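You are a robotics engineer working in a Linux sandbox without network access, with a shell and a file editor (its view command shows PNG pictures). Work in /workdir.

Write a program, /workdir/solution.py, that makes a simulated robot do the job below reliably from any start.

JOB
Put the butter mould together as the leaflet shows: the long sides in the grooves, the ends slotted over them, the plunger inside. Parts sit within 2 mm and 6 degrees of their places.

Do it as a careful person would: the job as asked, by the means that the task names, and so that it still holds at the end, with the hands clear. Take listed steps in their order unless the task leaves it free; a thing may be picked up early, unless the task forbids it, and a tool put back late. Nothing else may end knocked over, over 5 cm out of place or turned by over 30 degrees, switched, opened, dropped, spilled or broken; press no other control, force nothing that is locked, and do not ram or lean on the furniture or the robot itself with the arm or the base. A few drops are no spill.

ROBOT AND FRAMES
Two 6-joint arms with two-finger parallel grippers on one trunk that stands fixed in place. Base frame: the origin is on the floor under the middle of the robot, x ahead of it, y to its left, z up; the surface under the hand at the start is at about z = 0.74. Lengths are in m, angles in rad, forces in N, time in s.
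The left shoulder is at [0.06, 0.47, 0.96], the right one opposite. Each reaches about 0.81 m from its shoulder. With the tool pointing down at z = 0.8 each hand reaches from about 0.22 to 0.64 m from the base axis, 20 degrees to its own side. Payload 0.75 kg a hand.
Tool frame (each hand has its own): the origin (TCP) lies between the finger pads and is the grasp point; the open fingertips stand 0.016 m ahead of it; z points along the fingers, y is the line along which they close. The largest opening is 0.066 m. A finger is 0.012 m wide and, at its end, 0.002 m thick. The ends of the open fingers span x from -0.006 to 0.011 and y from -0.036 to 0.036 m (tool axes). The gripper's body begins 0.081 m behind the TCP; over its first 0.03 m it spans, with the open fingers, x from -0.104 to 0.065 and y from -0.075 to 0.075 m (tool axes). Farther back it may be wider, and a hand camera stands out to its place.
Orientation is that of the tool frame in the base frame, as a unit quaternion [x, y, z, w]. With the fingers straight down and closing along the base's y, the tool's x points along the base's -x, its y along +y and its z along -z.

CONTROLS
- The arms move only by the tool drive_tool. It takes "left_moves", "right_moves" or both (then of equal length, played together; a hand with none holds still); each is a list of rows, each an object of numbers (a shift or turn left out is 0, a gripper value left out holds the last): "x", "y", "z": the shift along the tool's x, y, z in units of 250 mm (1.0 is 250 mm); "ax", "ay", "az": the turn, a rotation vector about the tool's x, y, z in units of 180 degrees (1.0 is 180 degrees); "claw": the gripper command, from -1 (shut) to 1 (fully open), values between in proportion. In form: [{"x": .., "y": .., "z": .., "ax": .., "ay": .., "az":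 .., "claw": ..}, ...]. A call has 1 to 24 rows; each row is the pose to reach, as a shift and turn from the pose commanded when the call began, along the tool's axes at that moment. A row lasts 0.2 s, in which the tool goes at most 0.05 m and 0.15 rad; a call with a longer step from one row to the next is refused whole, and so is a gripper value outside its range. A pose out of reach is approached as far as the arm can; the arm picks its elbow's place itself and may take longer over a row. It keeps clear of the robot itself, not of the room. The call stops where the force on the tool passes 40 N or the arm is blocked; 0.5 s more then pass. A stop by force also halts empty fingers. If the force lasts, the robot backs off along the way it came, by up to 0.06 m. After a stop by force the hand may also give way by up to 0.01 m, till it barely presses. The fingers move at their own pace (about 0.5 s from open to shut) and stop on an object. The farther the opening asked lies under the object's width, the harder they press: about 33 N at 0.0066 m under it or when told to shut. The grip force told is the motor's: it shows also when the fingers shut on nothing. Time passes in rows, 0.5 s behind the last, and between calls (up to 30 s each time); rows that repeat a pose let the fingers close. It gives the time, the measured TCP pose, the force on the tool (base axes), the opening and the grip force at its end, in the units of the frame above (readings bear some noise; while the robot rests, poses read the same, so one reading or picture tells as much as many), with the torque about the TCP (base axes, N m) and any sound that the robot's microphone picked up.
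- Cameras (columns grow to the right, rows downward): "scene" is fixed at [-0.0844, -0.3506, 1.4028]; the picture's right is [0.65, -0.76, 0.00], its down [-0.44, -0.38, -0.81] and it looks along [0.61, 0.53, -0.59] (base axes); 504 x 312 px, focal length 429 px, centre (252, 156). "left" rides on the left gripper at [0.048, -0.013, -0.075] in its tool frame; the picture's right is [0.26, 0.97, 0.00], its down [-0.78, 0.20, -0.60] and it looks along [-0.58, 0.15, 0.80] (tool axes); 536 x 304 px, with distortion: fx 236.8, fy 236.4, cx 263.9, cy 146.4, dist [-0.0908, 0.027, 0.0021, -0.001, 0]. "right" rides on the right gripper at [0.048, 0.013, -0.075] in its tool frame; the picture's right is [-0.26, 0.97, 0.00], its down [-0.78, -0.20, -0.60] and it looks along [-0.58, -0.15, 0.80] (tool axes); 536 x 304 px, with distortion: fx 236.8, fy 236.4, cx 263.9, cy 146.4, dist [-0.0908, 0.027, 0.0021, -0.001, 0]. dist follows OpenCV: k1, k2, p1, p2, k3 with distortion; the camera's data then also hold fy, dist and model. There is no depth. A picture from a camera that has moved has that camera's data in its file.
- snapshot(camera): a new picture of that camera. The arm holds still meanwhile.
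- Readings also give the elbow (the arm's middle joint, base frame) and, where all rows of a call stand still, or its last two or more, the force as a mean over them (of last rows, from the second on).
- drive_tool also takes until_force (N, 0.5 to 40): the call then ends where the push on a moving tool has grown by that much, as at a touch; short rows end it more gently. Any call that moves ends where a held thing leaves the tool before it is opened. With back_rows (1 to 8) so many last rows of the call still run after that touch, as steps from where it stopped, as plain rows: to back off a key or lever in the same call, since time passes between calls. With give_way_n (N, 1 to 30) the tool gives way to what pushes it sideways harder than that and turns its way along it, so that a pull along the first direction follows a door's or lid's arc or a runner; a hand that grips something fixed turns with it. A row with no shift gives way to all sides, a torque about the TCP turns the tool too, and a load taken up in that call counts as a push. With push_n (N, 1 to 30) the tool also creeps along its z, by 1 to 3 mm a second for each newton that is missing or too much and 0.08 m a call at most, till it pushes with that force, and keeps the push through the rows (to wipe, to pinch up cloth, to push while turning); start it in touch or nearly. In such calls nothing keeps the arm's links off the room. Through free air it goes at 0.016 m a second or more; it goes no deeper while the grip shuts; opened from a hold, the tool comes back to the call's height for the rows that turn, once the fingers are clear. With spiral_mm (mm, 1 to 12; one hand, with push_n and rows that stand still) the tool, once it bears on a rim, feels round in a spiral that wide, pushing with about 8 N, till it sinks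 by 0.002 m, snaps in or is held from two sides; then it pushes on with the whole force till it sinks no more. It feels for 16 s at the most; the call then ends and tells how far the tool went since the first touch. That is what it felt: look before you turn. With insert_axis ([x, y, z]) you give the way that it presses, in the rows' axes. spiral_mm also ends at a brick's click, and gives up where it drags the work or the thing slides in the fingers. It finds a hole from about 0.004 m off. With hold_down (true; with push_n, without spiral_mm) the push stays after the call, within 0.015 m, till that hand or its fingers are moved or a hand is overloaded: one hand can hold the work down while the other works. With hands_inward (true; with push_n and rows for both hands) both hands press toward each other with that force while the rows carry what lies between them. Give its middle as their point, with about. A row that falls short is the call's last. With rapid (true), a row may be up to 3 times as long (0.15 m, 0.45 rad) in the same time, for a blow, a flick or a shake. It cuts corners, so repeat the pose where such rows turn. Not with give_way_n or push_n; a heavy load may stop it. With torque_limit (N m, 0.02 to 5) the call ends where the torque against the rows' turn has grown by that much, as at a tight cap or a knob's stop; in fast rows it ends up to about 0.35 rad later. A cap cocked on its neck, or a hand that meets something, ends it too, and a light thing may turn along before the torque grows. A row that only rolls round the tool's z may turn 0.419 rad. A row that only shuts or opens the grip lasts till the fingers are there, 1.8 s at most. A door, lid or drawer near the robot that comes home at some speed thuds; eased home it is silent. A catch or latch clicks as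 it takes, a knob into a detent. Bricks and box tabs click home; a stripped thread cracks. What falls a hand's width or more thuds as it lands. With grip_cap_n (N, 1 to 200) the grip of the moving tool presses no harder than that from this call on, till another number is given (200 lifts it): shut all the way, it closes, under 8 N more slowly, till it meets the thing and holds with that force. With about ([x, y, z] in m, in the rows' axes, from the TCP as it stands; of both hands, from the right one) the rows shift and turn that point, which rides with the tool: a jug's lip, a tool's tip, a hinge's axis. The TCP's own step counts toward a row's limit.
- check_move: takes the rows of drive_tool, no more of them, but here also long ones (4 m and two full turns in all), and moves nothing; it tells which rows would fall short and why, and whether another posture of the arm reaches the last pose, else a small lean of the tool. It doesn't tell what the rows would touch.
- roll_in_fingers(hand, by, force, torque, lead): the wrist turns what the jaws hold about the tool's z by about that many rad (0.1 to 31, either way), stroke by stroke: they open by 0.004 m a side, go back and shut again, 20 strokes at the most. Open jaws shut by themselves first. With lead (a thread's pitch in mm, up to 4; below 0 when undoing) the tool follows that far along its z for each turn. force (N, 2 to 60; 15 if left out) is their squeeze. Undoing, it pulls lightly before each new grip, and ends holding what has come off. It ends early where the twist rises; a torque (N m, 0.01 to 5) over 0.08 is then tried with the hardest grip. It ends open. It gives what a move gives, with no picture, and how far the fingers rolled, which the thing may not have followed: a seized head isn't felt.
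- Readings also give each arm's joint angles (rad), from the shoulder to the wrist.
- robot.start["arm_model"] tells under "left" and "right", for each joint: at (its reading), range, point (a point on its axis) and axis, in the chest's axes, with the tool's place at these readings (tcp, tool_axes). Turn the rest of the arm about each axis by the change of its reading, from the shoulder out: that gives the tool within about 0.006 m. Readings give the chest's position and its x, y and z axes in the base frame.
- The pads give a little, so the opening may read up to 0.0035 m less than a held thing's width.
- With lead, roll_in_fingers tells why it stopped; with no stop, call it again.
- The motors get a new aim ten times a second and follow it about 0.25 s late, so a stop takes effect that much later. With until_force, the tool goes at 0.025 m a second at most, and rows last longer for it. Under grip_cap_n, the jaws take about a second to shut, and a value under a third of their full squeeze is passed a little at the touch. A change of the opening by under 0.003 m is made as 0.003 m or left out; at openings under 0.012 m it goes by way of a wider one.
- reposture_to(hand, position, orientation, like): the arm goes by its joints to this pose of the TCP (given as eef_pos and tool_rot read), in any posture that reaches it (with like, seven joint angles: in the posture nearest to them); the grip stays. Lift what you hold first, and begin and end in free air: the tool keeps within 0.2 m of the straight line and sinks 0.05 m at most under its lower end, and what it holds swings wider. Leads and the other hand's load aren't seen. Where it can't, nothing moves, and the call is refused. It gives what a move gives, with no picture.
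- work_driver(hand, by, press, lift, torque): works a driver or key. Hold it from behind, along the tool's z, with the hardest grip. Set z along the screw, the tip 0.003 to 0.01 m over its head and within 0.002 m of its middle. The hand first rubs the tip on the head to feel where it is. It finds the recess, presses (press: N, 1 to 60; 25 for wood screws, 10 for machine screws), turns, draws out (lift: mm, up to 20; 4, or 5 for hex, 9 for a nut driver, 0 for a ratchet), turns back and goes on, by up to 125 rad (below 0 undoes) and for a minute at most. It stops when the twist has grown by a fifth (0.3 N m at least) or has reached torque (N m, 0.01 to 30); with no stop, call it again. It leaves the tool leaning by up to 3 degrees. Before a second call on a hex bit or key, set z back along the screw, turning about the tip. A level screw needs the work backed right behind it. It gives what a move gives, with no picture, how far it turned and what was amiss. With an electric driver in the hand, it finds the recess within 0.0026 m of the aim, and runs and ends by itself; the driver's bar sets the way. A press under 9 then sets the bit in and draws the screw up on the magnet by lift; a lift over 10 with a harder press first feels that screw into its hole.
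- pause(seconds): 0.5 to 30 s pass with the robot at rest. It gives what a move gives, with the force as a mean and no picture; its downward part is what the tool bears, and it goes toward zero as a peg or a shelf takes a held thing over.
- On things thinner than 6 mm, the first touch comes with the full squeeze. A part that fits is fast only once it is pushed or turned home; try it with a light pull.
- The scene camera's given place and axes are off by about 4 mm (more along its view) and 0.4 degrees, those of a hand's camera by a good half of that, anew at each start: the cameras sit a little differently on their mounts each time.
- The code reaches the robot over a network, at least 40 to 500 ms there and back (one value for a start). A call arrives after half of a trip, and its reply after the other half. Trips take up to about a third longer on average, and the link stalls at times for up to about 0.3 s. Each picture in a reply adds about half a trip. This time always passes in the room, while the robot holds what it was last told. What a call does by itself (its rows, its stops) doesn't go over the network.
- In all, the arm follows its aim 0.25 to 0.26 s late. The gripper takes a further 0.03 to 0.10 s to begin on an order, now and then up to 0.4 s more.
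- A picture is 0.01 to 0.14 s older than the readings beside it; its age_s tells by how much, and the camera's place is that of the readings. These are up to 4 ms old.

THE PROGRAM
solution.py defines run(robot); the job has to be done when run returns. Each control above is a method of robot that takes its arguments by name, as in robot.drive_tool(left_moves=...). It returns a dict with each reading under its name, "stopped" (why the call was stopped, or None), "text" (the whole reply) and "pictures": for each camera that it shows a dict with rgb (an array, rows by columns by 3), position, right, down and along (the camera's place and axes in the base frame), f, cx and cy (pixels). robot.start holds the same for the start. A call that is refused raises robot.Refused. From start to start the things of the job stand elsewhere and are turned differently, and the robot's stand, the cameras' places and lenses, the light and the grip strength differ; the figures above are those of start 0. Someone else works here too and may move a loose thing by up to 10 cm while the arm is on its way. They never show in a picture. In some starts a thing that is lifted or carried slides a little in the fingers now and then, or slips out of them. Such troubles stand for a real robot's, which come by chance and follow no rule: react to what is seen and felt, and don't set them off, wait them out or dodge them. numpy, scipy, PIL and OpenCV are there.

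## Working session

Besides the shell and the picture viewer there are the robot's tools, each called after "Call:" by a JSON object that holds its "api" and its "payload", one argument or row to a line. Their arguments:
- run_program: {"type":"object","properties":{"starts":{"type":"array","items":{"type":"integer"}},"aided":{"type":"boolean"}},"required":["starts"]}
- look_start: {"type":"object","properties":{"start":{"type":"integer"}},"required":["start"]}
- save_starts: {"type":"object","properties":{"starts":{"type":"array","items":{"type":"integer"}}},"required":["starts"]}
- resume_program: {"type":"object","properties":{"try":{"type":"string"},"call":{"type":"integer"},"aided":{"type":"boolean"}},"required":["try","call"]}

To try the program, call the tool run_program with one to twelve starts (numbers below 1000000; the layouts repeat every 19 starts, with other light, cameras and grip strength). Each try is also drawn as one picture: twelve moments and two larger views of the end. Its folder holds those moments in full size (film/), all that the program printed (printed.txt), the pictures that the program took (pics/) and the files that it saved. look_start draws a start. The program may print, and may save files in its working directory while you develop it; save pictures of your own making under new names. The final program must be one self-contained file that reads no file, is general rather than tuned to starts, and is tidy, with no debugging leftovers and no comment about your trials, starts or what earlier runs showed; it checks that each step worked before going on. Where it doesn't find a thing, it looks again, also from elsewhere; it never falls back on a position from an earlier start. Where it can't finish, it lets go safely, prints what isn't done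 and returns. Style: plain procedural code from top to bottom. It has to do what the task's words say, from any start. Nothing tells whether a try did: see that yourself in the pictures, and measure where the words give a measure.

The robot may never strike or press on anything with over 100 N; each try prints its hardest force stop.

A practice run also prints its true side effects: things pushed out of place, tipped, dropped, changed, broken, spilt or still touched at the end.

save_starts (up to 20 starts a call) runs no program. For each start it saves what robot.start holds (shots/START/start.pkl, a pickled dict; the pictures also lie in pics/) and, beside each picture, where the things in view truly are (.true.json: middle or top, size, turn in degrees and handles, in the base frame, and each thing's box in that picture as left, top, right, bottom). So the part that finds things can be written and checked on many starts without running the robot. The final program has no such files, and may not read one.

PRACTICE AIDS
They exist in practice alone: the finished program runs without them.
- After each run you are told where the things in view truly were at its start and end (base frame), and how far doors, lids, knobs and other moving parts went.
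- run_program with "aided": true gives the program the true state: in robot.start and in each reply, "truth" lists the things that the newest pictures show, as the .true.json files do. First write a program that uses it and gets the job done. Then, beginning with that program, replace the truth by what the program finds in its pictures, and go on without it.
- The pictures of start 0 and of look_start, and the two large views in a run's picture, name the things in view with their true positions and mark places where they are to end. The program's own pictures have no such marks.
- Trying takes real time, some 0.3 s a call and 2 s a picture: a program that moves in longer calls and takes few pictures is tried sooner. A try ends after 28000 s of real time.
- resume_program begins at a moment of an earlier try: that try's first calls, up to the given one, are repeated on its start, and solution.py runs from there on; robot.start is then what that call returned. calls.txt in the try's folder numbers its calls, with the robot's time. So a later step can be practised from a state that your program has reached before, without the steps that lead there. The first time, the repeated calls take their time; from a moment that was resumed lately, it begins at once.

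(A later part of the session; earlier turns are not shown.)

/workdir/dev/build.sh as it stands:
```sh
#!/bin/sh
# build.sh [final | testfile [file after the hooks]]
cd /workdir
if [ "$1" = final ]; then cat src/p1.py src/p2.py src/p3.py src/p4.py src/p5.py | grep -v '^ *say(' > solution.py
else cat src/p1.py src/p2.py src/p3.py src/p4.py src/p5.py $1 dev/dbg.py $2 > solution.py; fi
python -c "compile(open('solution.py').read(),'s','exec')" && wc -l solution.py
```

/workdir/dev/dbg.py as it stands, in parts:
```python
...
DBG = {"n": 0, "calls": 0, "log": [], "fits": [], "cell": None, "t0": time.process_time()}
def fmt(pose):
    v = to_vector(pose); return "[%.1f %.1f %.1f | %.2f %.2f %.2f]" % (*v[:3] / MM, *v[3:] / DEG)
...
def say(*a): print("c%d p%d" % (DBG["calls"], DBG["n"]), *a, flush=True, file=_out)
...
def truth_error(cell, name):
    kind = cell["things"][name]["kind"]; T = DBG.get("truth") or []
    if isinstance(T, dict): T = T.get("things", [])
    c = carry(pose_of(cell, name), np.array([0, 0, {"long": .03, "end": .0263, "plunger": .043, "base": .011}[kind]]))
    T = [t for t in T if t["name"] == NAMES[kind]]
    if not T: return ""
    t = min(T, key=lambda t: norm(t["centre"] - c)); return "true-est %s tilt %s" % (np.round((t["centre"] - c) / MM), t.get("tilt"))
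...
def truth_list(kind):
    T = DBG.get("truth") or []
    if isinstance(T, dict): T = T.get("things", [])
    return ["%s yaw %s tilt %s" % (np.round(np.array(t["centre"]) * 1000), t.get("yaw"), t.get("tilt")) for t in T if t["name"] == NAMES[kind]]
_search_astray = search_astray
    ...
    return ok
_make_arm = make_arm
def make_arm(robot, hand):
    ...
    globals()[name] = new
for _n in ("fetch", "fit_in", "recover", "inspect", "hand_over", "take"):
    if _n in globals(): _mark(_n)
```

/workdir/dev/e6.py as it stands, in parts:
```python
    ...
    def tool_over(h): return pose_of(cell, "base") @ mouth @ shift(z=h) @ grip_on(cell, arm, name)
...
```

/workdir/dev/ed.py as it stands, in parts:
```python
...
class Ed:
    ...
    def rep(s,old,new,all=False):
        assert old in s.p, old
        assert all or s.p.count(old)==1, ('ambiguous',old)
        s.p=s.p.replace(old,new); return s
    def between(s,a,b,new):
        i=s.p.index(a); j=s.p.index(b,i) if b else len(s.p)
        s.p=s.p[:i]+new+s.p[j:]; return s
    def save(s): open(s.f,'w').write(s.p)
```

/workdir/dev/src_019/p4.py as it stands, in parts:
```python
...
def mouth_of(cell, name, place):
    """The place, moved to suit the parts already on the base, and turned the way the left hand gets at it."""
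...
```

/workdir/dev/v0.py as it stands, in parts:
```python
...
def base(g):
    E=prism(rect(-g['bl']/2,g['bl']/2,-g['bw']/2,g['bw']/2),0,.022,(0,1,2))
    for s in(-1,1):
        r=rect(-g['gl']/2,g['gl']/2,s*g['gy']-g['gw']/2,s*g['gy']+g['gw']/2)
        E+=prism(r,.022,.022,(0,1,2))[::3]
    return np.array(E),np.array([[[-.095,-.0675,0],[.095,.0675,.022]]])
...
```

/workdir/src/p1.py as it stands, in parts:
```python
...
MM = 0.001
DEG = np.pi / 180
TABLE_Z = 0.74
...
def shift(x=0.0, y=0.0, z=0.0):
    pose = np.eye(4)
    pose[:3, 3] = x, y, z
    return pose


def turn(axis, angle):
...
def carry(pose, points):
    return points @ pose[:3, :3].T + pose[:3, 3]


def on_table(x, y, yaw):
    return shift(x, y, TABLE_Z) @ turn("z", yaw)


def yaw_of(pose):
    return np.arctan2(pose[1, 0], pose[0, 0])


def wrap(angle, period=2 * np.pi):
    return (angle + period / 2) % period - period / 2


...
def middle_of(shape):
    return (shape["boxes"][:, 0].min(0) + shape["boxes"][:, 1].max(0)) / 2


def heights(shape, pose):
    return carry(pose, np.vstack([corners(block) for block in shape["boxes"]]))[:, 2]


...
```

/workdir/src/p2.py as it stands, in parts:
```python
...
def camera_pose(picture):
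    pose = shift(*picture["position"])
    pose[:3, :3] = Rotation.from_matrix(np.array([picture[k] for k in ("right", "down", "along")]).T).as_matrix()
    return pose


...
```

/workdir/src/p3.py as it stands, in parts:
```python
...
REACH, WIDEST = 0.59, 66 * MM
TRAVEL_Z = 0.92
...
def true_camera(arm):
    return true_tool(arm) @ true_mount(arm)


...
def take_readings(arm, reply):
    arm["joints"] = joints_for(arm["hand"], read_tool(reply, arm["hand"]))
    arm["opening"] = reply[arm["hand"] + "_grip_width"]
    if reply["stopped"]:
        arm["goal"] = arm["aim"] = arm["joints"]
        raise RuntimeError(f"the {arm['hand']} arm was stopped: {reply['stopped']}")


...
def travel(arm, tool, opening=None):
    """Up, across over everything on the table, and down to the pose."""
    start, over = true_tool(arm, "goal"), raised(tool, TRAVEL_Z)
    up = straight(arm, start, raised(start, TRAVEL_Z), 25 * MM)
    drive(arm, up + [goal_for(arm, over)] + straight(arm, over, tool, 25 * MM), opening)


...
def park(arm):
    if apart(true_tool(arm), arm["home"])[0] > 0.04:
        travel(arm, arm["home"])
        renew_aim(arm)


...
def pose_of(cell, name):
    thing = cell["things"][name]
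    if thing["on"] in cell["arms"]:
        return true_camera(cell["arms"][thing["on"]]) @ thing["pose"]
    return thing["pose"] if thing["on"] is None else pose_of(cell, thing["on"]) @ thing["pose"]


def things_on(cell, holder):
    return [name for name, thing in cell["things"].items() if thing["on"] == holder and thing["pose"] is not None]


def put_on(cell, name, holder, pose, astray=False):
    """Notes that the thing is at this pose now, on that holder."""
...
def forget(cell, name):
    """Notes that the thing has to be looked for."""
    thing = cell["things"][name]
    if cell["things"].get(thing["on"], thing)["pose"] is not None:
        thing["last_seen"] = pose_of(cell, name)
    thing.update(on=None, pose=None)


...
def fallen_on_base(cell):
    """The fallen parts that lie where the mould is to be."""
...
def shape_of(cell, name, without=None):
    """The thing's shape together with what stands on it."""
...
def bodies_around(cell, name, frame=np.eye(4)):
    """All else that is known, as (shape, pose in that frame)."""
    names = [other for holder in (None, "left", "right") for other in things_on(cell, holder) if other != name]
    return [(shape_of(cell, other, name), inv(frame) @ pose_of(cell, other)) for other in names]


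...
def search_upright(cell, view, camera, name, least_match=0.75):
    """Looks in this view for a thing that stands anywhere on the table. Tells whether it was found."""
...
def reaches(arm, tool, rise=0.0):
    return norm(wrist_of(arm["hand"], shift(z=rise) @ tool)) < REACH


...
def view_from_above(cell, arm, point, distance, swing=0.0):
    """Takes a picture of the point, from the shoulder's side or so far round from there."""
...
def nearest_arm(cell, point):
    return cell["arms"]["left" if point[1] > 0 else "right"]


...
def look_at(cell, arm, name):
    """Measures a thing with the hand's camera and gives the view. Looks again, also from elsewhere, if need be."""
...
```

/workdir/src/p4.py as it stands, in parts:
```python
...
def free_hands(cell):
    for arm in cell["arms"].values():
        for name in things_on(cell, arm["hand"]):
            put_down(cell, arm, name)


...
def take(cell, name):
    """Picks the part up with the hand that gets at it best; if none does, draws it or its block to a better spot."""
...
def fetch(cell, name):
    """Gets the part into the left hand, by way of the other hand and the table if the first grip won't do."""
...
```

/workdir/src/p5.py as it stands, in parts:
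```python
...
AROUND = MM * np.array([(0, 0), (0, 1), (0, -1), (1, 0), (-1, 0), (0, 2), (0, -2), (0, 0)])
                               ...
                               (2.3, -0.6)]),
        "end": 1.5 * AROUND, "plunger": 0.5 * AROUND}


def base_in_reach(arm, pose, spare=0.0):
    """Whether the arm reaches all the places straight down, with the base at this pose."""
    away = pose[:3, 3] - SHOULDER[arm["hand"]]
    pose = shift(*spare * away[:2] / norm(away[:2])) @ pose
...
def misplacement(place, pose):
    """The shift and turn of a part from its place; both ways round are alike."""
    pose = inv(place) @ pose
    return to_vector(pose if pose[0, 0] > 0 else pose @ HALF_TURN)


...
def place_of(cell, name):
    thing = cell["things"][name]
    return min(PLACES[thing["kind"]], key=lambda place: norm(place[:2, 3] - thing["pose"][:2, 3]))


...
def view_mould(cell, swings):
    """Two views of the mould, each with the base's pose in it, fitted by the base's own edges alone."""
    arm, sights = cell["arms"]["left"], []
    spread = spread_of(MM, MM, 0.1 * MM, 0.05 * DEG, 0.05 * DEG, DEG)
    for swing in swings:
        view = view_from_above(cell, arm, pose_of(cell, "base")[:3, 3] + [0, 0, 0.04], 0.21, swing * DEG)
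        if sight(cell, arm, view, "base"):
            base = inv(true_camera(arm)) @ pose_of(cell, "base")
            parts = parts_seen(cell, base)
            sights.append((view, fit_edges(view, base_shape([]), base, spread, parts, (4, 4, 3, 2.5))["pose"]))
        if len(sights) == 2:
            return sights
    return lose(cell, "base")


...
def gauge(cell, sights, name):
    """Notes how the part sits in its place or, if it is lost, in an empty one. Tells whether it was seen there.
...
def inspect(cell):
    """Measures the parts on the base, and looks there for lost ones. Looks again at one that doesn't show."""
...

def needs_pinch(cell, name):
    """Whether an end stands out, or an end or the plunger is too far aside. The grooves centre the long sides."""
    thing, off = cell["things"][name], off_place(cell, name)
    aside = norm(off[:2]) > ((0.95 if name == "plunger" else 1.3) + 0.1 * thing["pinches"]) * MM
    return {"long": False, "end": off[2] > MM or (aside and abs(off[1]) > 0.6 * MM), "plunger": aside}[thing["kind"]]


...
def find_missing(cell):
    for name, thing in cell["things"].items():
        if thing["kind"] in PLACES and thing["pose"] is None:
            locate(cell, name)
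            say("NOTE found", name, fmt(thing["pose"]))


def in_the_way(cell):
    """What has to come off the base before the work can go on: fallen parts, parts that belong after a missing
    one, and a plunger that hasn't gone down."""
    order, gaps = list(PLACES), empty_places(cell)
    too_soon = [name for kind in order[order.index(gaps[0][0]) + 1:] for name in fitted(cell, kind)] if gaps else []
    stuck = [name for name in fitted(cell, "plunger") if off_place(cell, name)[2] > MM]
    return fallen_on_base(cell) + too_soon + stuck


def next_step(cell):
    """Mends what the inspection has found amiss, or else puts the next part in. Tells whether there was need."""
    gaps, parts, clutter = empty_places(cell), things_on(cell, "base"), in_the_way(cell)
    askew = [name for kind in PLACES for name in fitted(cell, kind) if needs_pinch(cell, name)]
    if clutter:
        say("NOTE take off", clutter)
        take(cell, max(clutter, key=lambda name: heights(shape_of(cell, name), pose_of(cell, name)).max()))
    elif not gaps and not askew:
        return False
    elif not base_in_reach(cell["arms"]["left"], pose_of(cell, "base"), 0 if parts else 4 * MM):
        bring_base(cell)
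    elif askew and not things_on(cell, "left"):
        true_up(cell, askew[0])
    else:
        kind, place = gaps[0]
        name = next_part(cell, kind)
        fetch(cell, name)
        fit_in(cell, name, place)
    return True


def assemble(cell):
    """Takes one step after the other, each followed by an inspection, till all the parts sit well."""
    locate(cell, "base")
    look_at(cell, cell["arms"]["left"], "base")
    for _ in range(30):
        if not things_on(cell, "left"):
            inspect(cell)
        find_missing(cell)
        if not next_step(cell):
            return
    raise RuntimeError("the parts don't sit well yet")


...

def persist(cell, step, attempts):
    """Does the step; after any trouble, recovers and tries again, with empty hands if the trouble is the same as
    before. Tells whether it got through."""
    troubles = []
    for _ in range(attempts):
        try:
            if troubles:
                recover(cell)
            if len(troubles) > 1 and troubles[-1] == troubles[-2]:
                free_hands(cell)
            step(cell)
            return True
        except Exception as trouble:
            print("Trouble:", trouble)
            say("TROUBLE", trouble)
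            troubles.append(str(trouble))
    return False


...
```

View /workdir/dev/z1.png

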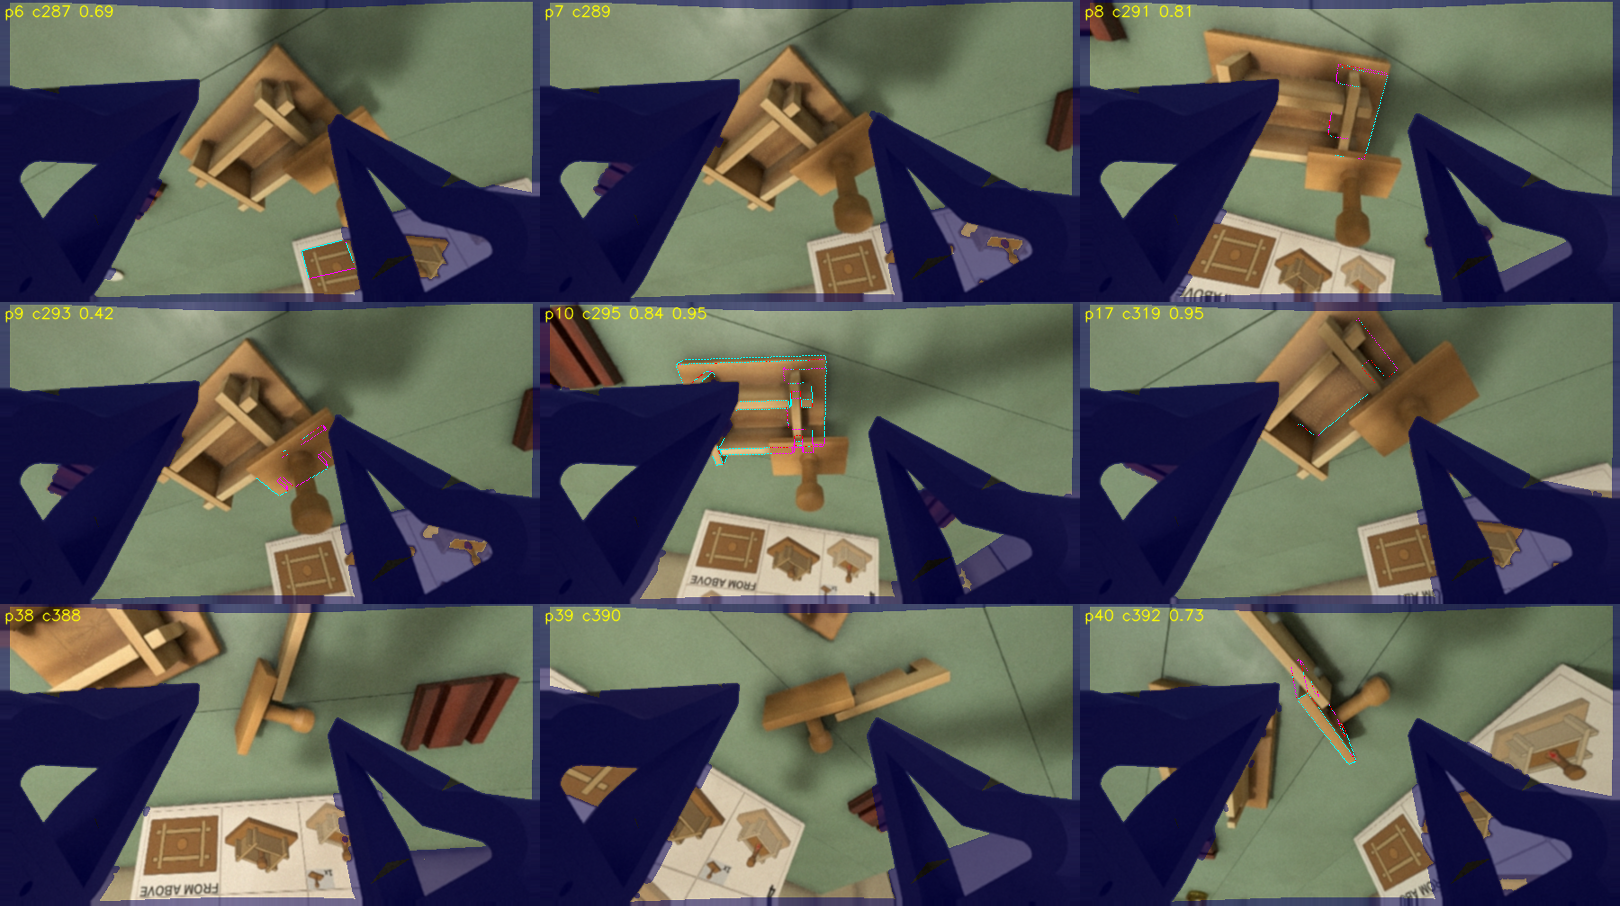

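```bash
cd /workdir && grep -n "search_upright\|search_astray\|locate(\|lost_parts\|fallen_on_base\|view_mould\|find_missing\|inspect(" src/*.py && sed -n '/^def search_upright/,$p' src/p3.py && cat dev/rec.sh dev/sum.py
```

```text
src/p3.py:241:def lost_parts(cell):
src/p3.py:246:def fallen_on_base(cell):
src/p3.py:351:    if name == "base" and lost_parts(cell) + fallen_on_base(cell):
src/p3.py:407:def search_upright(cell, view, camera, name, least_match=0.75):
src/p3.py:440:def search_astray(cell, view, camera, name):
src/p3.py:474:        search_upright(cell, view, camera_pose(picture), name, 0.55)
src/p3.py:519:def locate(cell, name):
src/p3.py:522:    search = search_upright if thing["kind"] in ("base", "block") else search_astray
src/p4.py:343:    locate(cell, holder)
src/p5.py:191:def view_mould(cell, swings):
src/p5.py:249:def inspect(cell):
src/p5.py:251:    lost = lost_parts(cell)
src/p5.py:255:            sights = view_mould(cell, swings)
src/p5.py:307:        locate(cell, holder or name)
src/p5.py:316:def find_missing(cell):
src/p5.py:319:            locate(cell, name)
src/p5.py:329:    return fallen_on_base(cell) + too_soon + stuck
src/p5.py:355:    locate(cell, "base")
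src/p5.py:359:            inspect(cell)
src/p5.py:360:        find_missing(cell)
src/p5.py:406:        locate(cell, name)
def search_upright(cell, view, camera, name, least_match=0.75):
    """Looks in this view for a thing that stands anywhere on the table. Tells whether it was found."""
    shape, others, last = shape_of(cell, name), bodies_around(cell, name, camera), cell["things"][name]["last_seen"]
    for score, pose in search_table(view, camera, shape, others)[:2]:
        reach = max(3, 4 * MM * view["focal"] / norm(pose[:3, 3] - camera[:3, 3]))
        fit = fit_edges(view, shape, inv(camera) @ pose, spread_of(0.01, 0.01, 0.003, 0.02, 0.02, 0.1), others,
                        (reach, reach, 3, 2.5, 2))
        if score > 0.35 and fit["match"] > least_match:
            pose, known = camera @ fit["pose"], 0 if last is None else yaw_of(last)
            put_on(cell, name, None, on_table(*pose[:2, 3], known + wrap(yaw_of(pose) - known, np.pi)))
            return True
    return False


def ways_to_lie(kind):
    """How a fallen part may have come to rest: (roll, pitch, height of its foot)."""
    if kind == "plunger":
        ways = [(0, 0, 0), (102, 0, 0), (0, 118, 0), (25, 0, 0), (0, 20, 0), (75, 0, 0), (0, 0, 22), (102, 0, 22),
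                (0, 0, 72), (20, 0, 55), (0, 15, 55)]
    else:
        ways = [(90, 0, 0), (90, 0, 22), (90, 0, 72), (90, 15, 0), (90, -15, 0), (0, 0, 8), (0, 15, 8), (30, 0, 0),
                (60, 0, 0), (120, 0, 0), (150, 0, 0)]
    return [resting(SHAPES[kind], turn("y", pitch * DEG) @ turn("x", roll * DEG), height * MM)
            for roll, pitch, height in ways]


def toppled(kind, pose):
    """Where a board that stood at this pose lies if it has fallen over on the base. No colour shows it there."""
    flat = resting(SHAPES[kind], turn("x", np.pi / 2), BASE_TOP)
    spot = on_table(*pose[:2, 3], yaw_of(pose))
    return [spot @ shift(y=y * MM) @ flat for y in range(-45, 46, 10) if kind != "plunger"]


def search_astray(cell, view, camera, name):
    """Looks in this view for a part that may lie anywhere and anyhow. Tells whether it was found."""
    kind = cell["things"][name]["kind"]
    shape, others = SHAPES[kind], bodies_around(cell, name, camera)
    starts = [item for rest in ways_to_lie(kind) for item in search_table(view, camera, shape, others, rest)[:2]]
    starts = [pose for score, pose in starts if score > 0.3]
    for thing in cell["things"].values():
        if thing["kind"] == kind and thing["last_seen"] is not None:
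            starts += [thing["last_seen"]] + toppled(kind, thing["last_seen"])
    overturn = shift(*middle_of(shape)) @ turn("x", np.pi) @ shift(*-middle_of(shape))
    evidence, found = colour_evidence(view, others), []
    for start, flip in product(starts, [np.eye(4)] if kind == "plunger" else [np.eye(4), overturn]):
        fit = {"pose": inv(camera) @ start @ flip}
        for reaches in ((10, 10, 7, 5), (5, 4, 3, 2.5)):
            fit = fit_edges(view, shape, fit["pose"], spread_of([10 * MM] * 3, [10 * DEG] * 3), others, reaches)
        pose = camera @ fit["pose"]
        foot = heights(shape, pose).min() - TABLE_Z
        rests = abs(foot) < 10 * MM or (0 < foot < 0.09 and clearance(cell, name, pose) < 30 * MM)
        buried = inside(carry(fit["pose"], (shape["points"] + middle_of(shape)) / 2), others).mean() > 0.4
        if rests and not buried and fit["even"] > 0.65 and fit["support"] > 20:
            colours = slide_shape(view, evidence, shape, fit["pose"], 1)[0]
            found.append((fit["even"] + fit["match"] + colours + min(fit["support"], 60) / 100, pose))
    if found:
        put_on(cell, name, None, max(found, key=lambda item: item[0])[1], astray=True)
    return bool(found)


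def survey(cell, names):
    """Looks for these things with the scene camera."""
    for arm in cell["arms"].values():
        park(arm)
    picture = cell["robot"].snapshot(camera="scene")["pictures"]["scene"]
    view = make_view(picture)
    for name in names:
        search_upright(cell, view, camera_pose(picture), name, 0.55)


def facing(arm, pose):
    """The pose, or the same turned by half, whichever has its x axis toward the arm's shoulder."""
    return pose if pose[:2, 0] @ (SHOULDER[arm["hand"]] - pose[:3, 3])[:2] > 0 else pose @ HALF_TURN


def reaches(arm, tool, rise=0.0):
    return norm(wrist_of(arm["hand"], shift(z=rise) @ tool)) < REACH


def strain(arm, tool):
    """How near the pose takes the arm to the end of its reach or of a wrist joint's range: 1 at the very end."""
    roll, bend, spin = joints_for(arm["hand"], tool)[3:]
    out = norm(wrist_of(arm["hand"], tool))
    return max(abs(out - 0.39) / (REACH - 0.39), abs(roll) / 2.8, abs(bend - 1.2) / 0.9, abs(spin) / 2.8)


def viewpoint(arm, point, heading, distance):
    """A tool pose that shows the point clear of the fingers, from the heading's side as far as the arm allows."""
    x, y, _ = SHOULDER[arm["hand"]] - point
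    for share in (1, 0.75, 0.5, 0.25, 0):
        for lean in np.arange(0, 46 - 30 * share, 5) * DEG:
            tool = turn("z", np.arctan2(y, x) + share * wrap(heading - np.arctan2(y, x))) @ POINT_DOWN
            tool = tool @ turn("y", -lean)
            tool[:3, 3] = point - carry(tool @ arm["mount"], distance * np.array([0, -0.18, 0.984]))
            if reaches(arm, tool):
                return tool
    return tool


def view_from_above(cell, arm, point, distance, swing=0.0):
    """Takes a picture of the point, from the shoulder's side or so far round from there."""
    x, y, _ = SHOULDER[arm["hand"]] - point
    laden = bool(things_on(cell, arm["hand"]))
    park(other_arm(cell, arm))
    travel(arm, viewpoint(arm, point, np.arctan2(y, x) + swing, max(distance, 0.31 * laden)), None if laden else WIDEST)
    return take_view(cell, arm)


def nearest_arm(cell, point):
    return cell["arms"]["left" if point[1] > 0 else "right"]


def locate(cell, name):
    """If the thing's place isn't known, looks for it where it was last and then all over the table."""
    thing = cell["things"][name]
    search = search_upright if thing["kind"] in ("base", "block") else search_astray
    stops = [(x, y, 0.36, 0) for x, y in ((0.5, 0.15), (0.52, 0.55), (0.55, -0.15), (0.34, 0.3), (0.34, -0.05),
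                                          (0.6, 0.35), (0.34, 0.62))]
    if thing["last_seen"] is not None:
        stops = [(*thing["last_seen"][:2, 3], 0.28, swing) for swing in (0, 0.9, -0.9)] + stops
    for x, y, distance, swing in stops:
        if thing["pose"] is None:
            arm = nearest_arm(cell, (x, y))
            view = view_from_above(cell, arm, np.array([x, y, TABLE_Z]), distance, swing)
            search(cell, view, true_camera(arm), name)
    if thing["pose"] is None:
        raise RuntimeError(f"the {name} wasn't found")


def look_at(cell, arm, name):
    """Measures a thing with the hand's camera and gives the view. Looks again, also from elsewhere, if need be."""
    for swing, distance in ((0, 0.24), (0.7, 0.3), (-0.7, 0.3), (0, 0.24)):
        expected = carry(pose_of(cell, name), middle_of(shape_of(cell, name)))
        view = view_from_above(cell, arm, expected, distance, swing)
        found = sight(cell, arm, view, name)
        if found and norm(carry(pose_of(cell, name), middle_of(shape_of(cell, name))) - expected) < 20 * MM:
            return view
    return lose(cell, name)
#!/bin/sh
# rec.sh NNN : recovery story of each try
for d in $(ls -d /workdir/runs/$1_start*); do echo "== $d"; grep -E "SEARCH|GRIP|hand_over|FAILED|TROUBLE|regained|SLID|m0\.[0-7]|e0\.[0-6]" $d/dbg.txt | cut -c1-${2:-150}; done
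"sum.py runprefix : one block per try"
import sys,glob,re
for d in sorted(glob.glob('/workdir/runs/%s_start*'%sys.argv[1]),key=lambda d:int(d.split('start')[1])):
    L=open(d+'/dbg.txt').read().splitlines();out=[];last={}
    for l in L:
        w=l.split()
        if w[2]=='SEAT': out.append(w[3][0]+w[-1])
        if w[2] in('TROUBLE','STOP','NOTE'): out.append('<%s %s>'%(w[0],' '.join(w[3:])[:70]))
        if 'SLID' in l: out.append('s%s'%w[1])
        if w[2]=='INSPECT': m=re.findall(r'\[(.*?)\]',l); v=[float(x) for x in m[0].split()]; last[' '.join(l.split('INSPECT')[1].split('[')[0].split())]=v
    err=[l for l in open(d+'/printed.txt').read().splitlines() if 'Error' in l]
    print(d.split('/')[-1],L[-1].split()[0],' '.join(out),'|',' '.join('%s(%.1f,%.1f)'%(k[0],v[0],v[1]) for k,v in last.items()),err[-1:] or '')
```

```bash
cd /workdir && grep -l "NOTE unseen" runs/03*/dbg.txt; python - <<'E'
exec(open('/workdir/dev/ed.py').read())
e=Ed('src/p3.py')
e.rep('''stands anywhere on the table. Tells whether it was found."""''','''stands anywhere on the table. Gives its pose, or None."""''')
e.rep('''            put_on(cell, name, None, on_table(*pose[:2, 3], known + wrap(yaw_of(pose) - known, np.pi)))
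            return True
    return False
''','''            return on_table(*pose[:2, 3], known + wrap(yaw_of(pose) - known, np.pi))
    return None
''')
e.rep('''def search_astray(cell, view, camera, name):
    """Looks in this view for a part that may lie anywhere and anyhow. Tells whether it was found."""''',
'''def search_astray(cell, view, camera, name, hints):
    """Looks in this view for a part that may lie anywhere and anyhow, also at the poses hinted at. Gives the
    likeliest pose, or None."""''')
e.rep('''    starts = [pose for score, pose in starts if score > 0.3]
''','''    starts = [pose for score, pose in starts if score > 0.3] + hints
''')
e.rep('''    if found:
        put_on(cell, name, None, max(found, key=lambda item: item[0])[1], astray=True)
    return bool(found)
''','''    return max(found, key=lambda item: item[0])[1] if found else None
''')
e.rep('''        search_upright(cell, view, camera_pose(picture), name, 0.55)
''','''        pose = search_upright(cell, view, camera_pose(picture), name, 0.55)
        if pose is not None:
            put_on(cell, name, None, pose)
''')
i=e.s.index('def locate(cell, name):'); j=e.s.index('def look_at(')
e.s=e.s[:i]+'''def search_around(cell, name, point, distance, swing, hints):
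    """Looks for the thing in a picture of this point. Gives its pose, or None."""
    arm = nearest_arm(cell, point)
    view = view_from_above(cell, arm, np.array(point), distance, swing)
    if is_part(cell["things"][name]):
        return search_astray(cell, view, true_camera(arm), name, hints)
    return search_upright(cell, view, true_camera(arm), name)


def alike(shape, a, b):
    """Whether two poses put the shape in about the same place, whichever way round."""
    middle = middle_of(shape)
    return norm(carry(a, middle) - carry(b, middle)) < 25 * MM and abs(np.diag(inv(a) @ b)).min() > 0.9


def locate(cell, name):
    """If the thing's place isn't known, looks for it where it was last and then all over the table. Other parts'
    edges and the leaflet's drawings can look like it, so a find has to be borne out from another side."""
    thing, shape = cell["things"][name], shape_of(cell, name)
    if thing["pose"] is not None:
        return
    stops = [(x, y, 0.36, 0) for x, y in ((0.5, 0.15), (0.52, 0.55), (0.55, -0.15), (0.34, 0.3), (0.34, -0.05),
                                          (0.6, 0.35), (0.34, 0.62))]
    if thing["last_seen"] is not None:
        stops = [(*thing["last_seen"][:2, 3], 0.27, swing) for swing in (0, 0.9, -0.9)] + stops
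    for x, y, distance, swing in stops:
        pose = search_around(cell, name, (x, y, TABLE_Z + 0.05), distance, swing, [])
        for other_side in () if pose is None else (side for side in (0.9, -0.9, 0) if side != swing):
            again = search_around(cell, name, carry(pose, middle_of(shape)), 0.27, other_side, [pose])
            if again is not None and alike(shape, pose, again):
                put_on(cell, name, None, again, astray=is_part(thing))
                say("NOTE found", name, fmt(again))
                return
            pose = pose if again is None else again
    raise RuntimeError(f"the {name} wasn't found")


'''+e.s[j:]
e.rep('''def lost_parts(cell):
    return [name for name, thing in cell["things"].items()
            if thing["kind"] not in ("base", "block") and thing["pose"] is None and thing["last_seen"] is not None]
''','''def is_part(thing):
    return thing["kind"] not in ("base", "block")


def lost_parts(cell):
    return [name for name, thing in cell["things"].items() if is_part(thing) and thing["pose"] is None]
''')
e.save()
e=Ed('src/p5.py')
e.rep('''def view_mould(cell, swings):''','''def view_mould(cell, swings, distance):''')
e.rep('''[0, 0, 0.04], 0.21, swing * DEG)''','''[0, 0, 0.04], distance, swing * DEG)''')
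i=e.s.index('def inspect(cell):'); j=e.s.index('def needs_pinch(')
e.s=e.s[:i]+'''def inspect(cell):
    """Measures the parts on the base. Looks again at one that doesn't show, before it counts as lost."""
    names = things_on(cell, "base")
    for swings in SWINGS:
        if names:
            sights = view_mould(cell, swings, 0.21)
            names = [name for name in names if not gauge(cell, sights, name)]
    for name in names:
        say("NOTE unseen", name)
        forget(cell, name)


def off_place(cell, name):
    pose = inv(pose_of(cell, "base")) @ shift(x=-INSPECTION_BIAS) @ pose_of(cell, name)
    return misplacement(place_of(cell, name), pose)[:3]


'''+e.s[j:]
i=e.s.index('def find_missing(cell):'); j=e.s.index('def in_the_way(')
e.s=e.s[:i]+'''def find_lost(cell):
    """Looks for the lost parts: in the mould's empty places, twice since one may hide another, then elsewhere.
    The hand stays high, as one may stand on top of the mould."""
    free_hands(cell)
    sights = view_mould(cell, SWINGS[0], 0.27)
    for name in lost_parts(cell) * min(len(lost_parts(cell)), 2):
        if name in lost_parts(cell):
            gauge(cell, sights, name)
    for name in lost_parts(cell):
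        locate(cell, name)


'''+e.s[j:]
e.rep('''        take(cell, max(clutter, key=lambda name: heights(shape_of(cell, name), pose_of(cell, name)).max()))
''','''        fetch(cell, max(clutter, key=lambda name: heights(shape_of(cell, name), pose_of(cell, name)).max()))
        free_hands(cell)
''')
e.rep('''        if not things_on(cell, "left"):
            inspect(cell)
        find_missing(cell)
        if not next_step(cell):
            return
''','''        if lost_parts(cell):
            find_lost(cell)
        if not things_on(cell, "left") and not fallen_on_base(cell):
            inspect(cell)
        if not lost_parts(cell) and not next_step(cell):
            return
''')
e.rep('''def persist(cell, step, attempts):
    """Does the step; after any trouble, recovers and tries again, with empty hands if the trouble is the same as
    before. Tells whether it got through."""''','''def start_afresh(cell):
    """Empties the hands and drops what is believed about fallen parts."""
    free_hands(cell)
    for name in things_on(cell, None):
        if cell["things"][name]["astray"]:
            forget(cell, name)


def persist(cell, step, attempts):
    """Does the step; after any trouble, recovers and tries again, afresh if the trouble is the same as before.
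    Tells whether it got through."""''')
e.rep('''troubles[-1] == troubles[-2]:
                free_hands(cell)''','''troubles[-1] == troubles[-2]:
                start_afresh(cell)''')
e.rep('''        "end": 1.5 * AROUND, "plunger": 0.5 * AROUND}
''','''        "end": 1.5 * AROUND, "plunger": 0.5 * AROUND}
# From which sides the mould is inspected, at first and on a second look; the first two views that show it count.
SWINGS = ((-85, 85, -45, 45), (-45, 45, -20, 20))
# How much farther ahead than they are an inspection sees the parts.
INSPECTION_BIAS = 0.35 * MM
''')
e.save()
e=Ed('dev/dbg.py')
i=e.s.index('def search_astray('); j=e.s.index('_make_arm = ')
e.s=e.s[:i]+'''def search_astray(cell, view, camera, name, hints):
    t = time.process_time(); pose = _search_astray(cell, view, camera, name, hints); E = DBG["log"][-1]; th = cell["things"][name]; ok = pose is not None
    E["astray"] = dict(name=name, camera=camera, things=copy.deepcopy(cell["things"]), others=bodies_around(cell, name, camera), hints=hints)
    E["fits"] = [x for x in E["fits"] if ok and np.allclose(camera @ x["fit"]["pose"], pose)][:1]
    th["pose"] = pose
    say("SEARCH", name, "hint" * len(hints), ok and "e%.2f s%.0f %s" % (E["fits"][0]["fit"]["even"], E["fits"][0]["fit"]["support"], fmt(pose)), ok and truth_error(cell, name), "" if ok else truth_list(th["kind"]), "%.0fs" % (time.process_time() - t))
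    th["pose"] = None
    return pose
'''+e.s[j:]
e.rep('''for _n in ("fetch", "fit_in", "recover", "inspect", "hand_over", "take"):''','''for _n in ("fetch", "fit_in", "recover", "inspect", "hand_over", "take", "find_lost"):''')
e.save()
E
dev/build.sh "" dev/r2.py
```

```text
2015 solution.pyTraceback (most recent call last):
  File "<stdin>", line 28, in <module>
AttributeError: 'Ed' object has no attribute 's'
```

Call:
{"api": "resume_program", "payload": {
  "try": "040_start203",
  "call": 265,
  "aided": true
}}

```text
start 203: the program ran to its end; ended at 861 s after 146 calls; force stops 3, the hardest at 47 N; side effects: none; picture: runs/043_start203/film.png
truly, at the start (base frame, m): butter mould base middle [0.511, 0.136, 0.751], turned 108.0 degrees; long mould side middle [0.57, 0.561, 0.778], turned 3.0 degrees; short mould end middle [0.421, -0.092, 0.774], turned 20.0 degrees; long mould side middle [0.573, 0.505, 0.778], turned 3.0 degrees; short mould end middle [0.44, -0.144, 0.774], turned 20.0 degrees; butter mould plunger middle [0.521, 0.329, 0.783], turned -73.0 degrees; draining block middle [0.431, -0.118, 0.75], turned -70.0 degrees; new flame crown middle [0.5, -0.43, 0.747], turned -90.0 degrees; enamel burner cap middle [0.64, -0.42, 0.744], turned -90.0 degrees
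truly, at the end (base frame, m): butter mould base middle [0.452, 0.115, 0.751], turned 109.0 degrees; long mould side middle [0.422, 0.104, 0.785], turned -71.0 degrees; short mould end middle [0.436, 0.166, 0.788], turned -161.0 degrees; long mould side middle [0.485, 0.125, 0.785], turned -71.0 degrees; short mould end middle [0.471, 0.062, 0.788], turned -161.0 degrees; butter mould plunger middle [0.538, 0.306, 0.761], turned -24.0 degrees; knurled brass nut middle [0.46, -0.55, 0.746], turned -90.0 degrees; new flame crown middle [0.5, -0.43, 0.747], turned -90.0 degrees; burnt flame crown middle [0.46, -0.64, 0.747], turned -90.0 degrees; pan support middle [0.6, -0.56, 0.759], turned -90.0 degrees; enamel burner cap middle [0.64, -0.42, 0.744], turned -90.0 degrees
Trouble: the end 1 is out of reach
Trouble: the left arm was stopped: stopped in row 12 (left hand): the force on the tool passed its limit at 47 N (the readings are from after the stop); the commanded pose is now the measured one
Trouble: the left arm was stopped: stopped in row 13 (left hand): the force on the tool passed its limit at 45 N (the readings are from after the stop); the commanded pose is now the measured one
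Trouble: the left arm was stopped: stopped in row 13 (left hand): the force on the tool passed its limit at 47 N (the readings are from after the stop); the commanded pose is now the measured one
Trouble: the end 2 has moved
done False
cpu 77 s, pictures 46
```

```bash
cd /workdir && cat dev/ed.py; diff -r src dev/src_040 && echo same
```

```text
"""tiny edit helpers: F=Ed('src/p5.py'); F.rep(a,b); F.between(a,b,new); F.save()"""
class Ed:
    def __init__(s,f): s.f='/workdir/'+f; s.p=open(s.f).read()
    def rep(s,old,new,all=False):
        assert old in s.p, old
        assert all or s.p.count(old)==1, ('ambiguous',old)
        s.p=s.p.replace(old,new); return s
    def between(s,a,b,new):
        i=s.p.index(a); j=s.p.index(b,i) if b else len(s.p)
        s.p=s.p[:i]+new+s.p[j:]; return s
    def save(s): open(s.f,'w').write(s.p)
same
```

```bash
cd /workdir && cat > dev/edit_044.py <<'E'
exec(open('/workdir/dev/ed.py').read())
e=Ed('src/p3.py')
e.rep('''stands anywhere on the table. Tells whether it was found."""''','''stands anywhere on the table. Gives its pose, or None."""''')
e.rep('''            put_on(cell, name, None, on_table(*pose[:2, 3], known + wrap(yaw_of(pose) - known, np.pi)))
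            return True
    return False
''','''            return on_table(*pose[:2, 3], known + wrap(yaw_of(pose) - known, np.pi))
    return None
''')
e.rep('''def search_astray(cell, view, camera, name):
    """Looks in this view for a part that may lie anywhere and anyhow. Tells whether it was found."""''',
'''def search_astray(cell, view, camera, name, hints):
    """Looks in this view for a part that may lie anywhere and anyhow, also at the poses hinted at. Gives the
    likeliest pose, or None."""''')
e.rep('''    starts = [pose for score, pose in starts if score > 0.3]
''','''    starts = [pose for score, pose in starts if score > 0.3] + hints
''')
e.rep('''    if found:
        put_on(cell, name, None, max(found, key=lambda item: item[0])[1], astray=True)
    return bool(found)
''','''    return max(found, key=lambda item: item[0])[1] if found else None
''')
e.rep('''        search_upright(cell, view, camera_pose(picture), name, 0.55)
''','''        pose = search_upright(cell, view, camera_pose(picture), name, 0.55)
        if pose is not None:
            put_on(cell, name, None, pose)
''')
e.between('def locate(cell, name):','def look_at(','''def search_around(cell, name, point, distance, swing, hints):
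    """Looks for the thing in a picture of this point. Gives its pose, or None."""
    arm = nearest_arm(cell, point)
    view = view_from_above(cell, arm, np.array(point), distance, swing)
    if is_part(cell["things"][name]):
        return search_astray(cell, view, true_camera(arm), name, hints)
    return search_upright(cell, view, true_camera(arm), name)


def alike(shape, a, b):
    """Whether two poses put the shape in about the same place, whichever way round."""
    middle = middle_of(shape)
    return norm(carry(a, middle) - carry(b, middle)) < 25 * MM and abs(np.diag(inv(a) @ b)).min() > 0.9


def locate(cell, name):
    """If the thing's place isn't known, looks for it where it was last and then all over the table. Other parts'
    edges and the leaflet's drawings can look like it, so a find has to be borne out from another side."""
    thing, shape = cell["things"][name], shape_of(cell, name)
    if thing["pose"] is not None:
        return
    stops = [(x, y, 0.36, 0) for x, y in ((0.5, 0.15), (0.52, 0.55), (0.55, -0.15), (0.34, 0.3), (0.34, -0.05),
                                          (0.6, 0.35), (0.34, 0.62))]
    if thing["last_seen"] is not None:
        stops = [(*thing["last_seen"][:2, 3], 0.27, swing) for swing in (0, 0.9, -0.9)] + stops
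    for x, y, distance, swing in stops:
        pose = search_around(cell, name, (x, y, TABLE_Z + 0.05), distance, swing, [])
        for other_side in [side for side in (0.9, -0.9, 0) if side != swing and pose is not None]:
            again = search_around(cell, name, carry(pose, middle_of(shape)), 0.27, other_side, [pose])
            if again is not None and alike(shape, pose, again):
                put_on(cell, name, None, again, astray=is_part(thing))
                say("NOTE found", name, fmt(again))
                return
            pose = pose if again is None else again
    raise RuntimeError(f"the {name} wasn't found")


''')
e.rep('''def lost_parts(cell):
    return [name for name, thing in cell["things"].items()
            if thing["kind"] not in ("base", "block") and thing["pose"] is None and thing["last_seen"] is not None]
''','''def is_part(thing):
    return thing["kind"] not in ("base", "block")


def lost_parts(cell):
    return [name for name, thing in cell["things"].items() if is_part(thing) and thing["pose"] is None]
''')
e.save()
e=Ed('src/p5.py')
e.rep('''def view_mould(cell, swings):''','''def view_mould(cell, swings, distance):''')
e.rep('''[0, 0, 0.04], 0.21, swing * DEG)''','''[0, 0, 0.04], distance, swing * DEG)''')
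e.between('def inspect(cell):','def needs_pinch(','''def inspect(cell):
    """Measures the parts on the base. Looks again at one that doesn't show, before it counts as lost."""
    names = things_on(cell, "base")
    for swings in SWINGS:
        if names:
            sights = view_mould(cell, swings, 0.21)
            names = [name for name in names if not gauge(cell, sights, name)]
    for name in names:
        say("NOTE unseen", name)
        forget(cell, name)


def off_place(cell, name):
    pose = inv(pose_of(cell, "base")) @ shift(x=-INSPECTION_BIAS) @ pose_of(cell, name)
    return misplacement(place_of(cell, name), pose)[:3]


''')
e.between('def find_missing(cell):','def in_the_way(','''def find_lost(cell):
    """Looks for the lost parts: in the mould's empty places, twice since one may hide another, then elsewhere.
    The hand stays high, as one may stand on top of the mould."""
    free_hands(cell)
    sights = view_mould(cell, SWINGS[0], 0.27)
    for name in lost_parts(cell) * min(len(lost_parts(cell)), 2):
        if name in lost_parts(cell):
            gauge(cell, sights, name)
    for name in lost_parts(cell):
        locate(cell, name)


''')
e.rep('''        take(cell, max(clutter, key=lambda name: heights(shape_of(cell, name), pose_of(cell, name)).max()))
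''','''        fetch(cell, max(clutter, key=lambda name: heights(shape_of(cell, name), pose_of(cell, name)).max()))
        free_hands(cell)
''')
e.rep('''        if not things_on(cell, "left"):
            inspect(cell)
        find_missing(cell)
        if not next_step(cell):
            return
''','''        if lost_parts(cell):
            find_lost(cell)
        if not things_on(cell, "left") and not fallen_on_base(cell):
            inspect(cell)
        if not lost_parts(cell) and not next_step(cell):
            return
''')
e.rep('''def persist(cell, step, attempts):
    """Does the step; after any trouble, recovers and tries again, with empty hands if the trouble is the same as
    before. Tells whether it got through."""''','''def start_afresh(cell):
    """Empties the hands and drops what is believed about fallen parts."""
    free_hands(cell)
    for name in things_on(cell, None):
        if cell["things"][name]["astray"]:
            forget(cell, name)


def persist(cell, step, attempts):
    """Does the step; after any trouble, recovers and tries again, afresh if the trouble is the same as before.
    Tells whether it got through."""''')
e.rep('''troubles[-1] == troubles[-2]:
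                free_hands(cell)''','''troubles[-1] == troubles[-2]:
                start_afresh(cell)''')
e.rep('''        "end": 1.5 * AROUND, "plunger": 0.5 * AROUND}
''','''        "end": 1.5 * AROUND, "plunger": 0.5 * AROUND}
# From which sides the mould is inspected, at first and on a second look; the first two views that show it count.
SWINGS = ((-85, 85, -45, 45), (-45, 45, -20, 20))
# How much farther ahead than they are an inspection sees the parts.
INSPECTION_BIAS = 0.35 * MM
''')
e.save()
e=Ed('dev/dbg.py')
e.between('def search_astray(','_make_arm = ','''def search_astray(cell, view, camera, name, hints):
    t = time.process_time(); pose = _search_astray(cell, view, camera, name, hints); E = DBG["log"][-1]; th = cell["things"][name]; ok = pose is not None
    E["astray"] = dict(name=name, camera=camera, things=copy.deepcopy(cell["things"]), others=bodies_around(cell, name, camera), hints=hints)
    E["fits"] = [x for x in E["fits"] if ok and np.allclose(camera @ x["fit"]["pose"], pose)][:1]
    th["pose"] = pose
    say("SEARCH", name, "hint" * len(hints), ok and "e%.2f s%.0f %s" % (E["fits"][0]["fit"]["even"], E["fits"][0]["fit"]["support"], fmt(pose)), ok and truth_error(cell, name), "" if ok else truth_list(th["kind"]), "%.0fs" % (time.process_time() - t))
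    th["pose"] = None
    return pose
''')
e.rep('''for _n in ("fetch", "fit_in", "recover", "inspect", "hand_over", "take"):''','''for _n in ("fetch", "fit_in", "recover", "inspect", "hand_over", "take", "find_lost"):''')
e.save()
print("edited")
E
python dev/edit_044.py && dev/build.sh "" dev/r2.py
```

```text
edited
2059 solution.py
```

Call:
{"api": "resume_program", "payload": {
  "try": "040_start203",
  "call": 265,
  "aided": true
}}

```text
start 203: the program ran to its end; ended at 710 s after 107 calls; force stops 0; side effects: none; picture: runs/044_start203/film.png
truly, at the start (base frame, m): butter mould base middle [0.511, 0.136, 0.751], turned 108.0 degrees; long mould side middle [0.57, 0.561, 0.778], turned 3.0 degrees; short mould end middle [0.421, -0.092, 0.774], turned 20.0 degrees; long mould side middle [0.573, 0.505, 0.778], turned 3.0 degrees; short mould end middle [0.44, -0.144, 0.774], turned 20.0 degrees; butter mould plunger middle [0.521, 0.329, 0.783], turned -73.0 degrees; draining block middle [0.431, -0.118, 0.75], turned -70.0 degrees; new flame crown middle [0.5, -0.43, 0.747], turned -90.0 degrees; enamel burner cap middle [0.64, -0.42, 0.744], turned -90.0 degrees
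truly, at the end (base frame, m): butter mould base middle [0.437, 0.134, 0.751], turned 108.0 degrees; long mould side middle [0.405, 0.123, 0.785], turned -72.0 degrees; short mould end middle [0.419, 0.186, 0.789], turned -162.0 degrees; long mould side middle [0.468, 0.144, 0.785], turned -72.0 degrees; short mould end middle [0.454, 0.081, 0.789], turned -162.0 degrees; butter mould plunger middle [0.437, 0.133, 0.805], turned -72.0 degrees; knurled brass nut middle [0.46, -0.55, 0.746], turned -90.0 degrees; new flame crown middle [0.5, -0.43, 0.747], turned -90.0 degrees; burnt flame crown middle [0.46, -0.64, 0.747], turned -90.0 degrees; pan support middle [0.6, -0.56, 0.759], turned -90.0 degrees; enamel burner cap middle [0.64, -0.42, 0.744], turned -90.0 degrees; draining block middle [0.432, -0.12, 0.75], turned -69.0 degrees
done True
cpu 15 s, pictures 32
```

```bash
cd /workdir
cat > dev/drops2.py <<'E'


# practice: two of the five parts are let fall somewhere over the base, on the move
_fit_in_real, FELL = fit_in, {}
def fit_in(cell, name, place):
    if not FELL:
        for n in RNG.choice(["long 1", "long 2", "end 1", "end 2", "plunger"], 2, replace=False, p=[.15, .15, .2, .2, .3]): FELL[str(n)] = False
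    if FELL.get(name) is False:
        FELL[name] = True
        arm = cell["arms"]["left"]; park(cell["arms"]["right"])
        base = pose_of(cell, "base"); tool = tool_over(cell, name, mouth_of(cell, name, place), 0)
        tool = tool @ turn("z", RNG.uniform(-.5, .5)); tool[:3, 3] = carry(base, RNG.uniform(-1, 1, 3) * [.09, .07, 0]); tool[2, 3] = TRAVEL_Z
        while not reaches(arm, tool): tool[:2, 3] += .005 * np.array([-.8, .6])
        way = RNG.uniform(0, 6.3); v = .02 * np.array([np.cos(way), np.sin(way)])
        travel(arm, tool)
        claw = float(2 * (arm["opening"] + .008) / WIDEST - 1)
        rows = [dict(x=float(v[0] * i / .25), y=float(v[1] * i / .25), claw=claw) for i in (.3, 1, 1.5, 1.5)]
        cell["robot"].drive_tool(left_moves=rows)
        o = cell["robot"].drive_tool(left_moves=[{"claw": -1.0}] * 3); o["stopped"] = "INJECTED drop of " + name
        take_readings(arm, o)
    return _fit_in_real(cell, name, place)
_persist = persist
def persist(cell, step, attempts): return _persist(cell, step, min(attempts, 10))
E
dev/build.sh "" dev/drops2.py
```

```text
2067 solution.py
```

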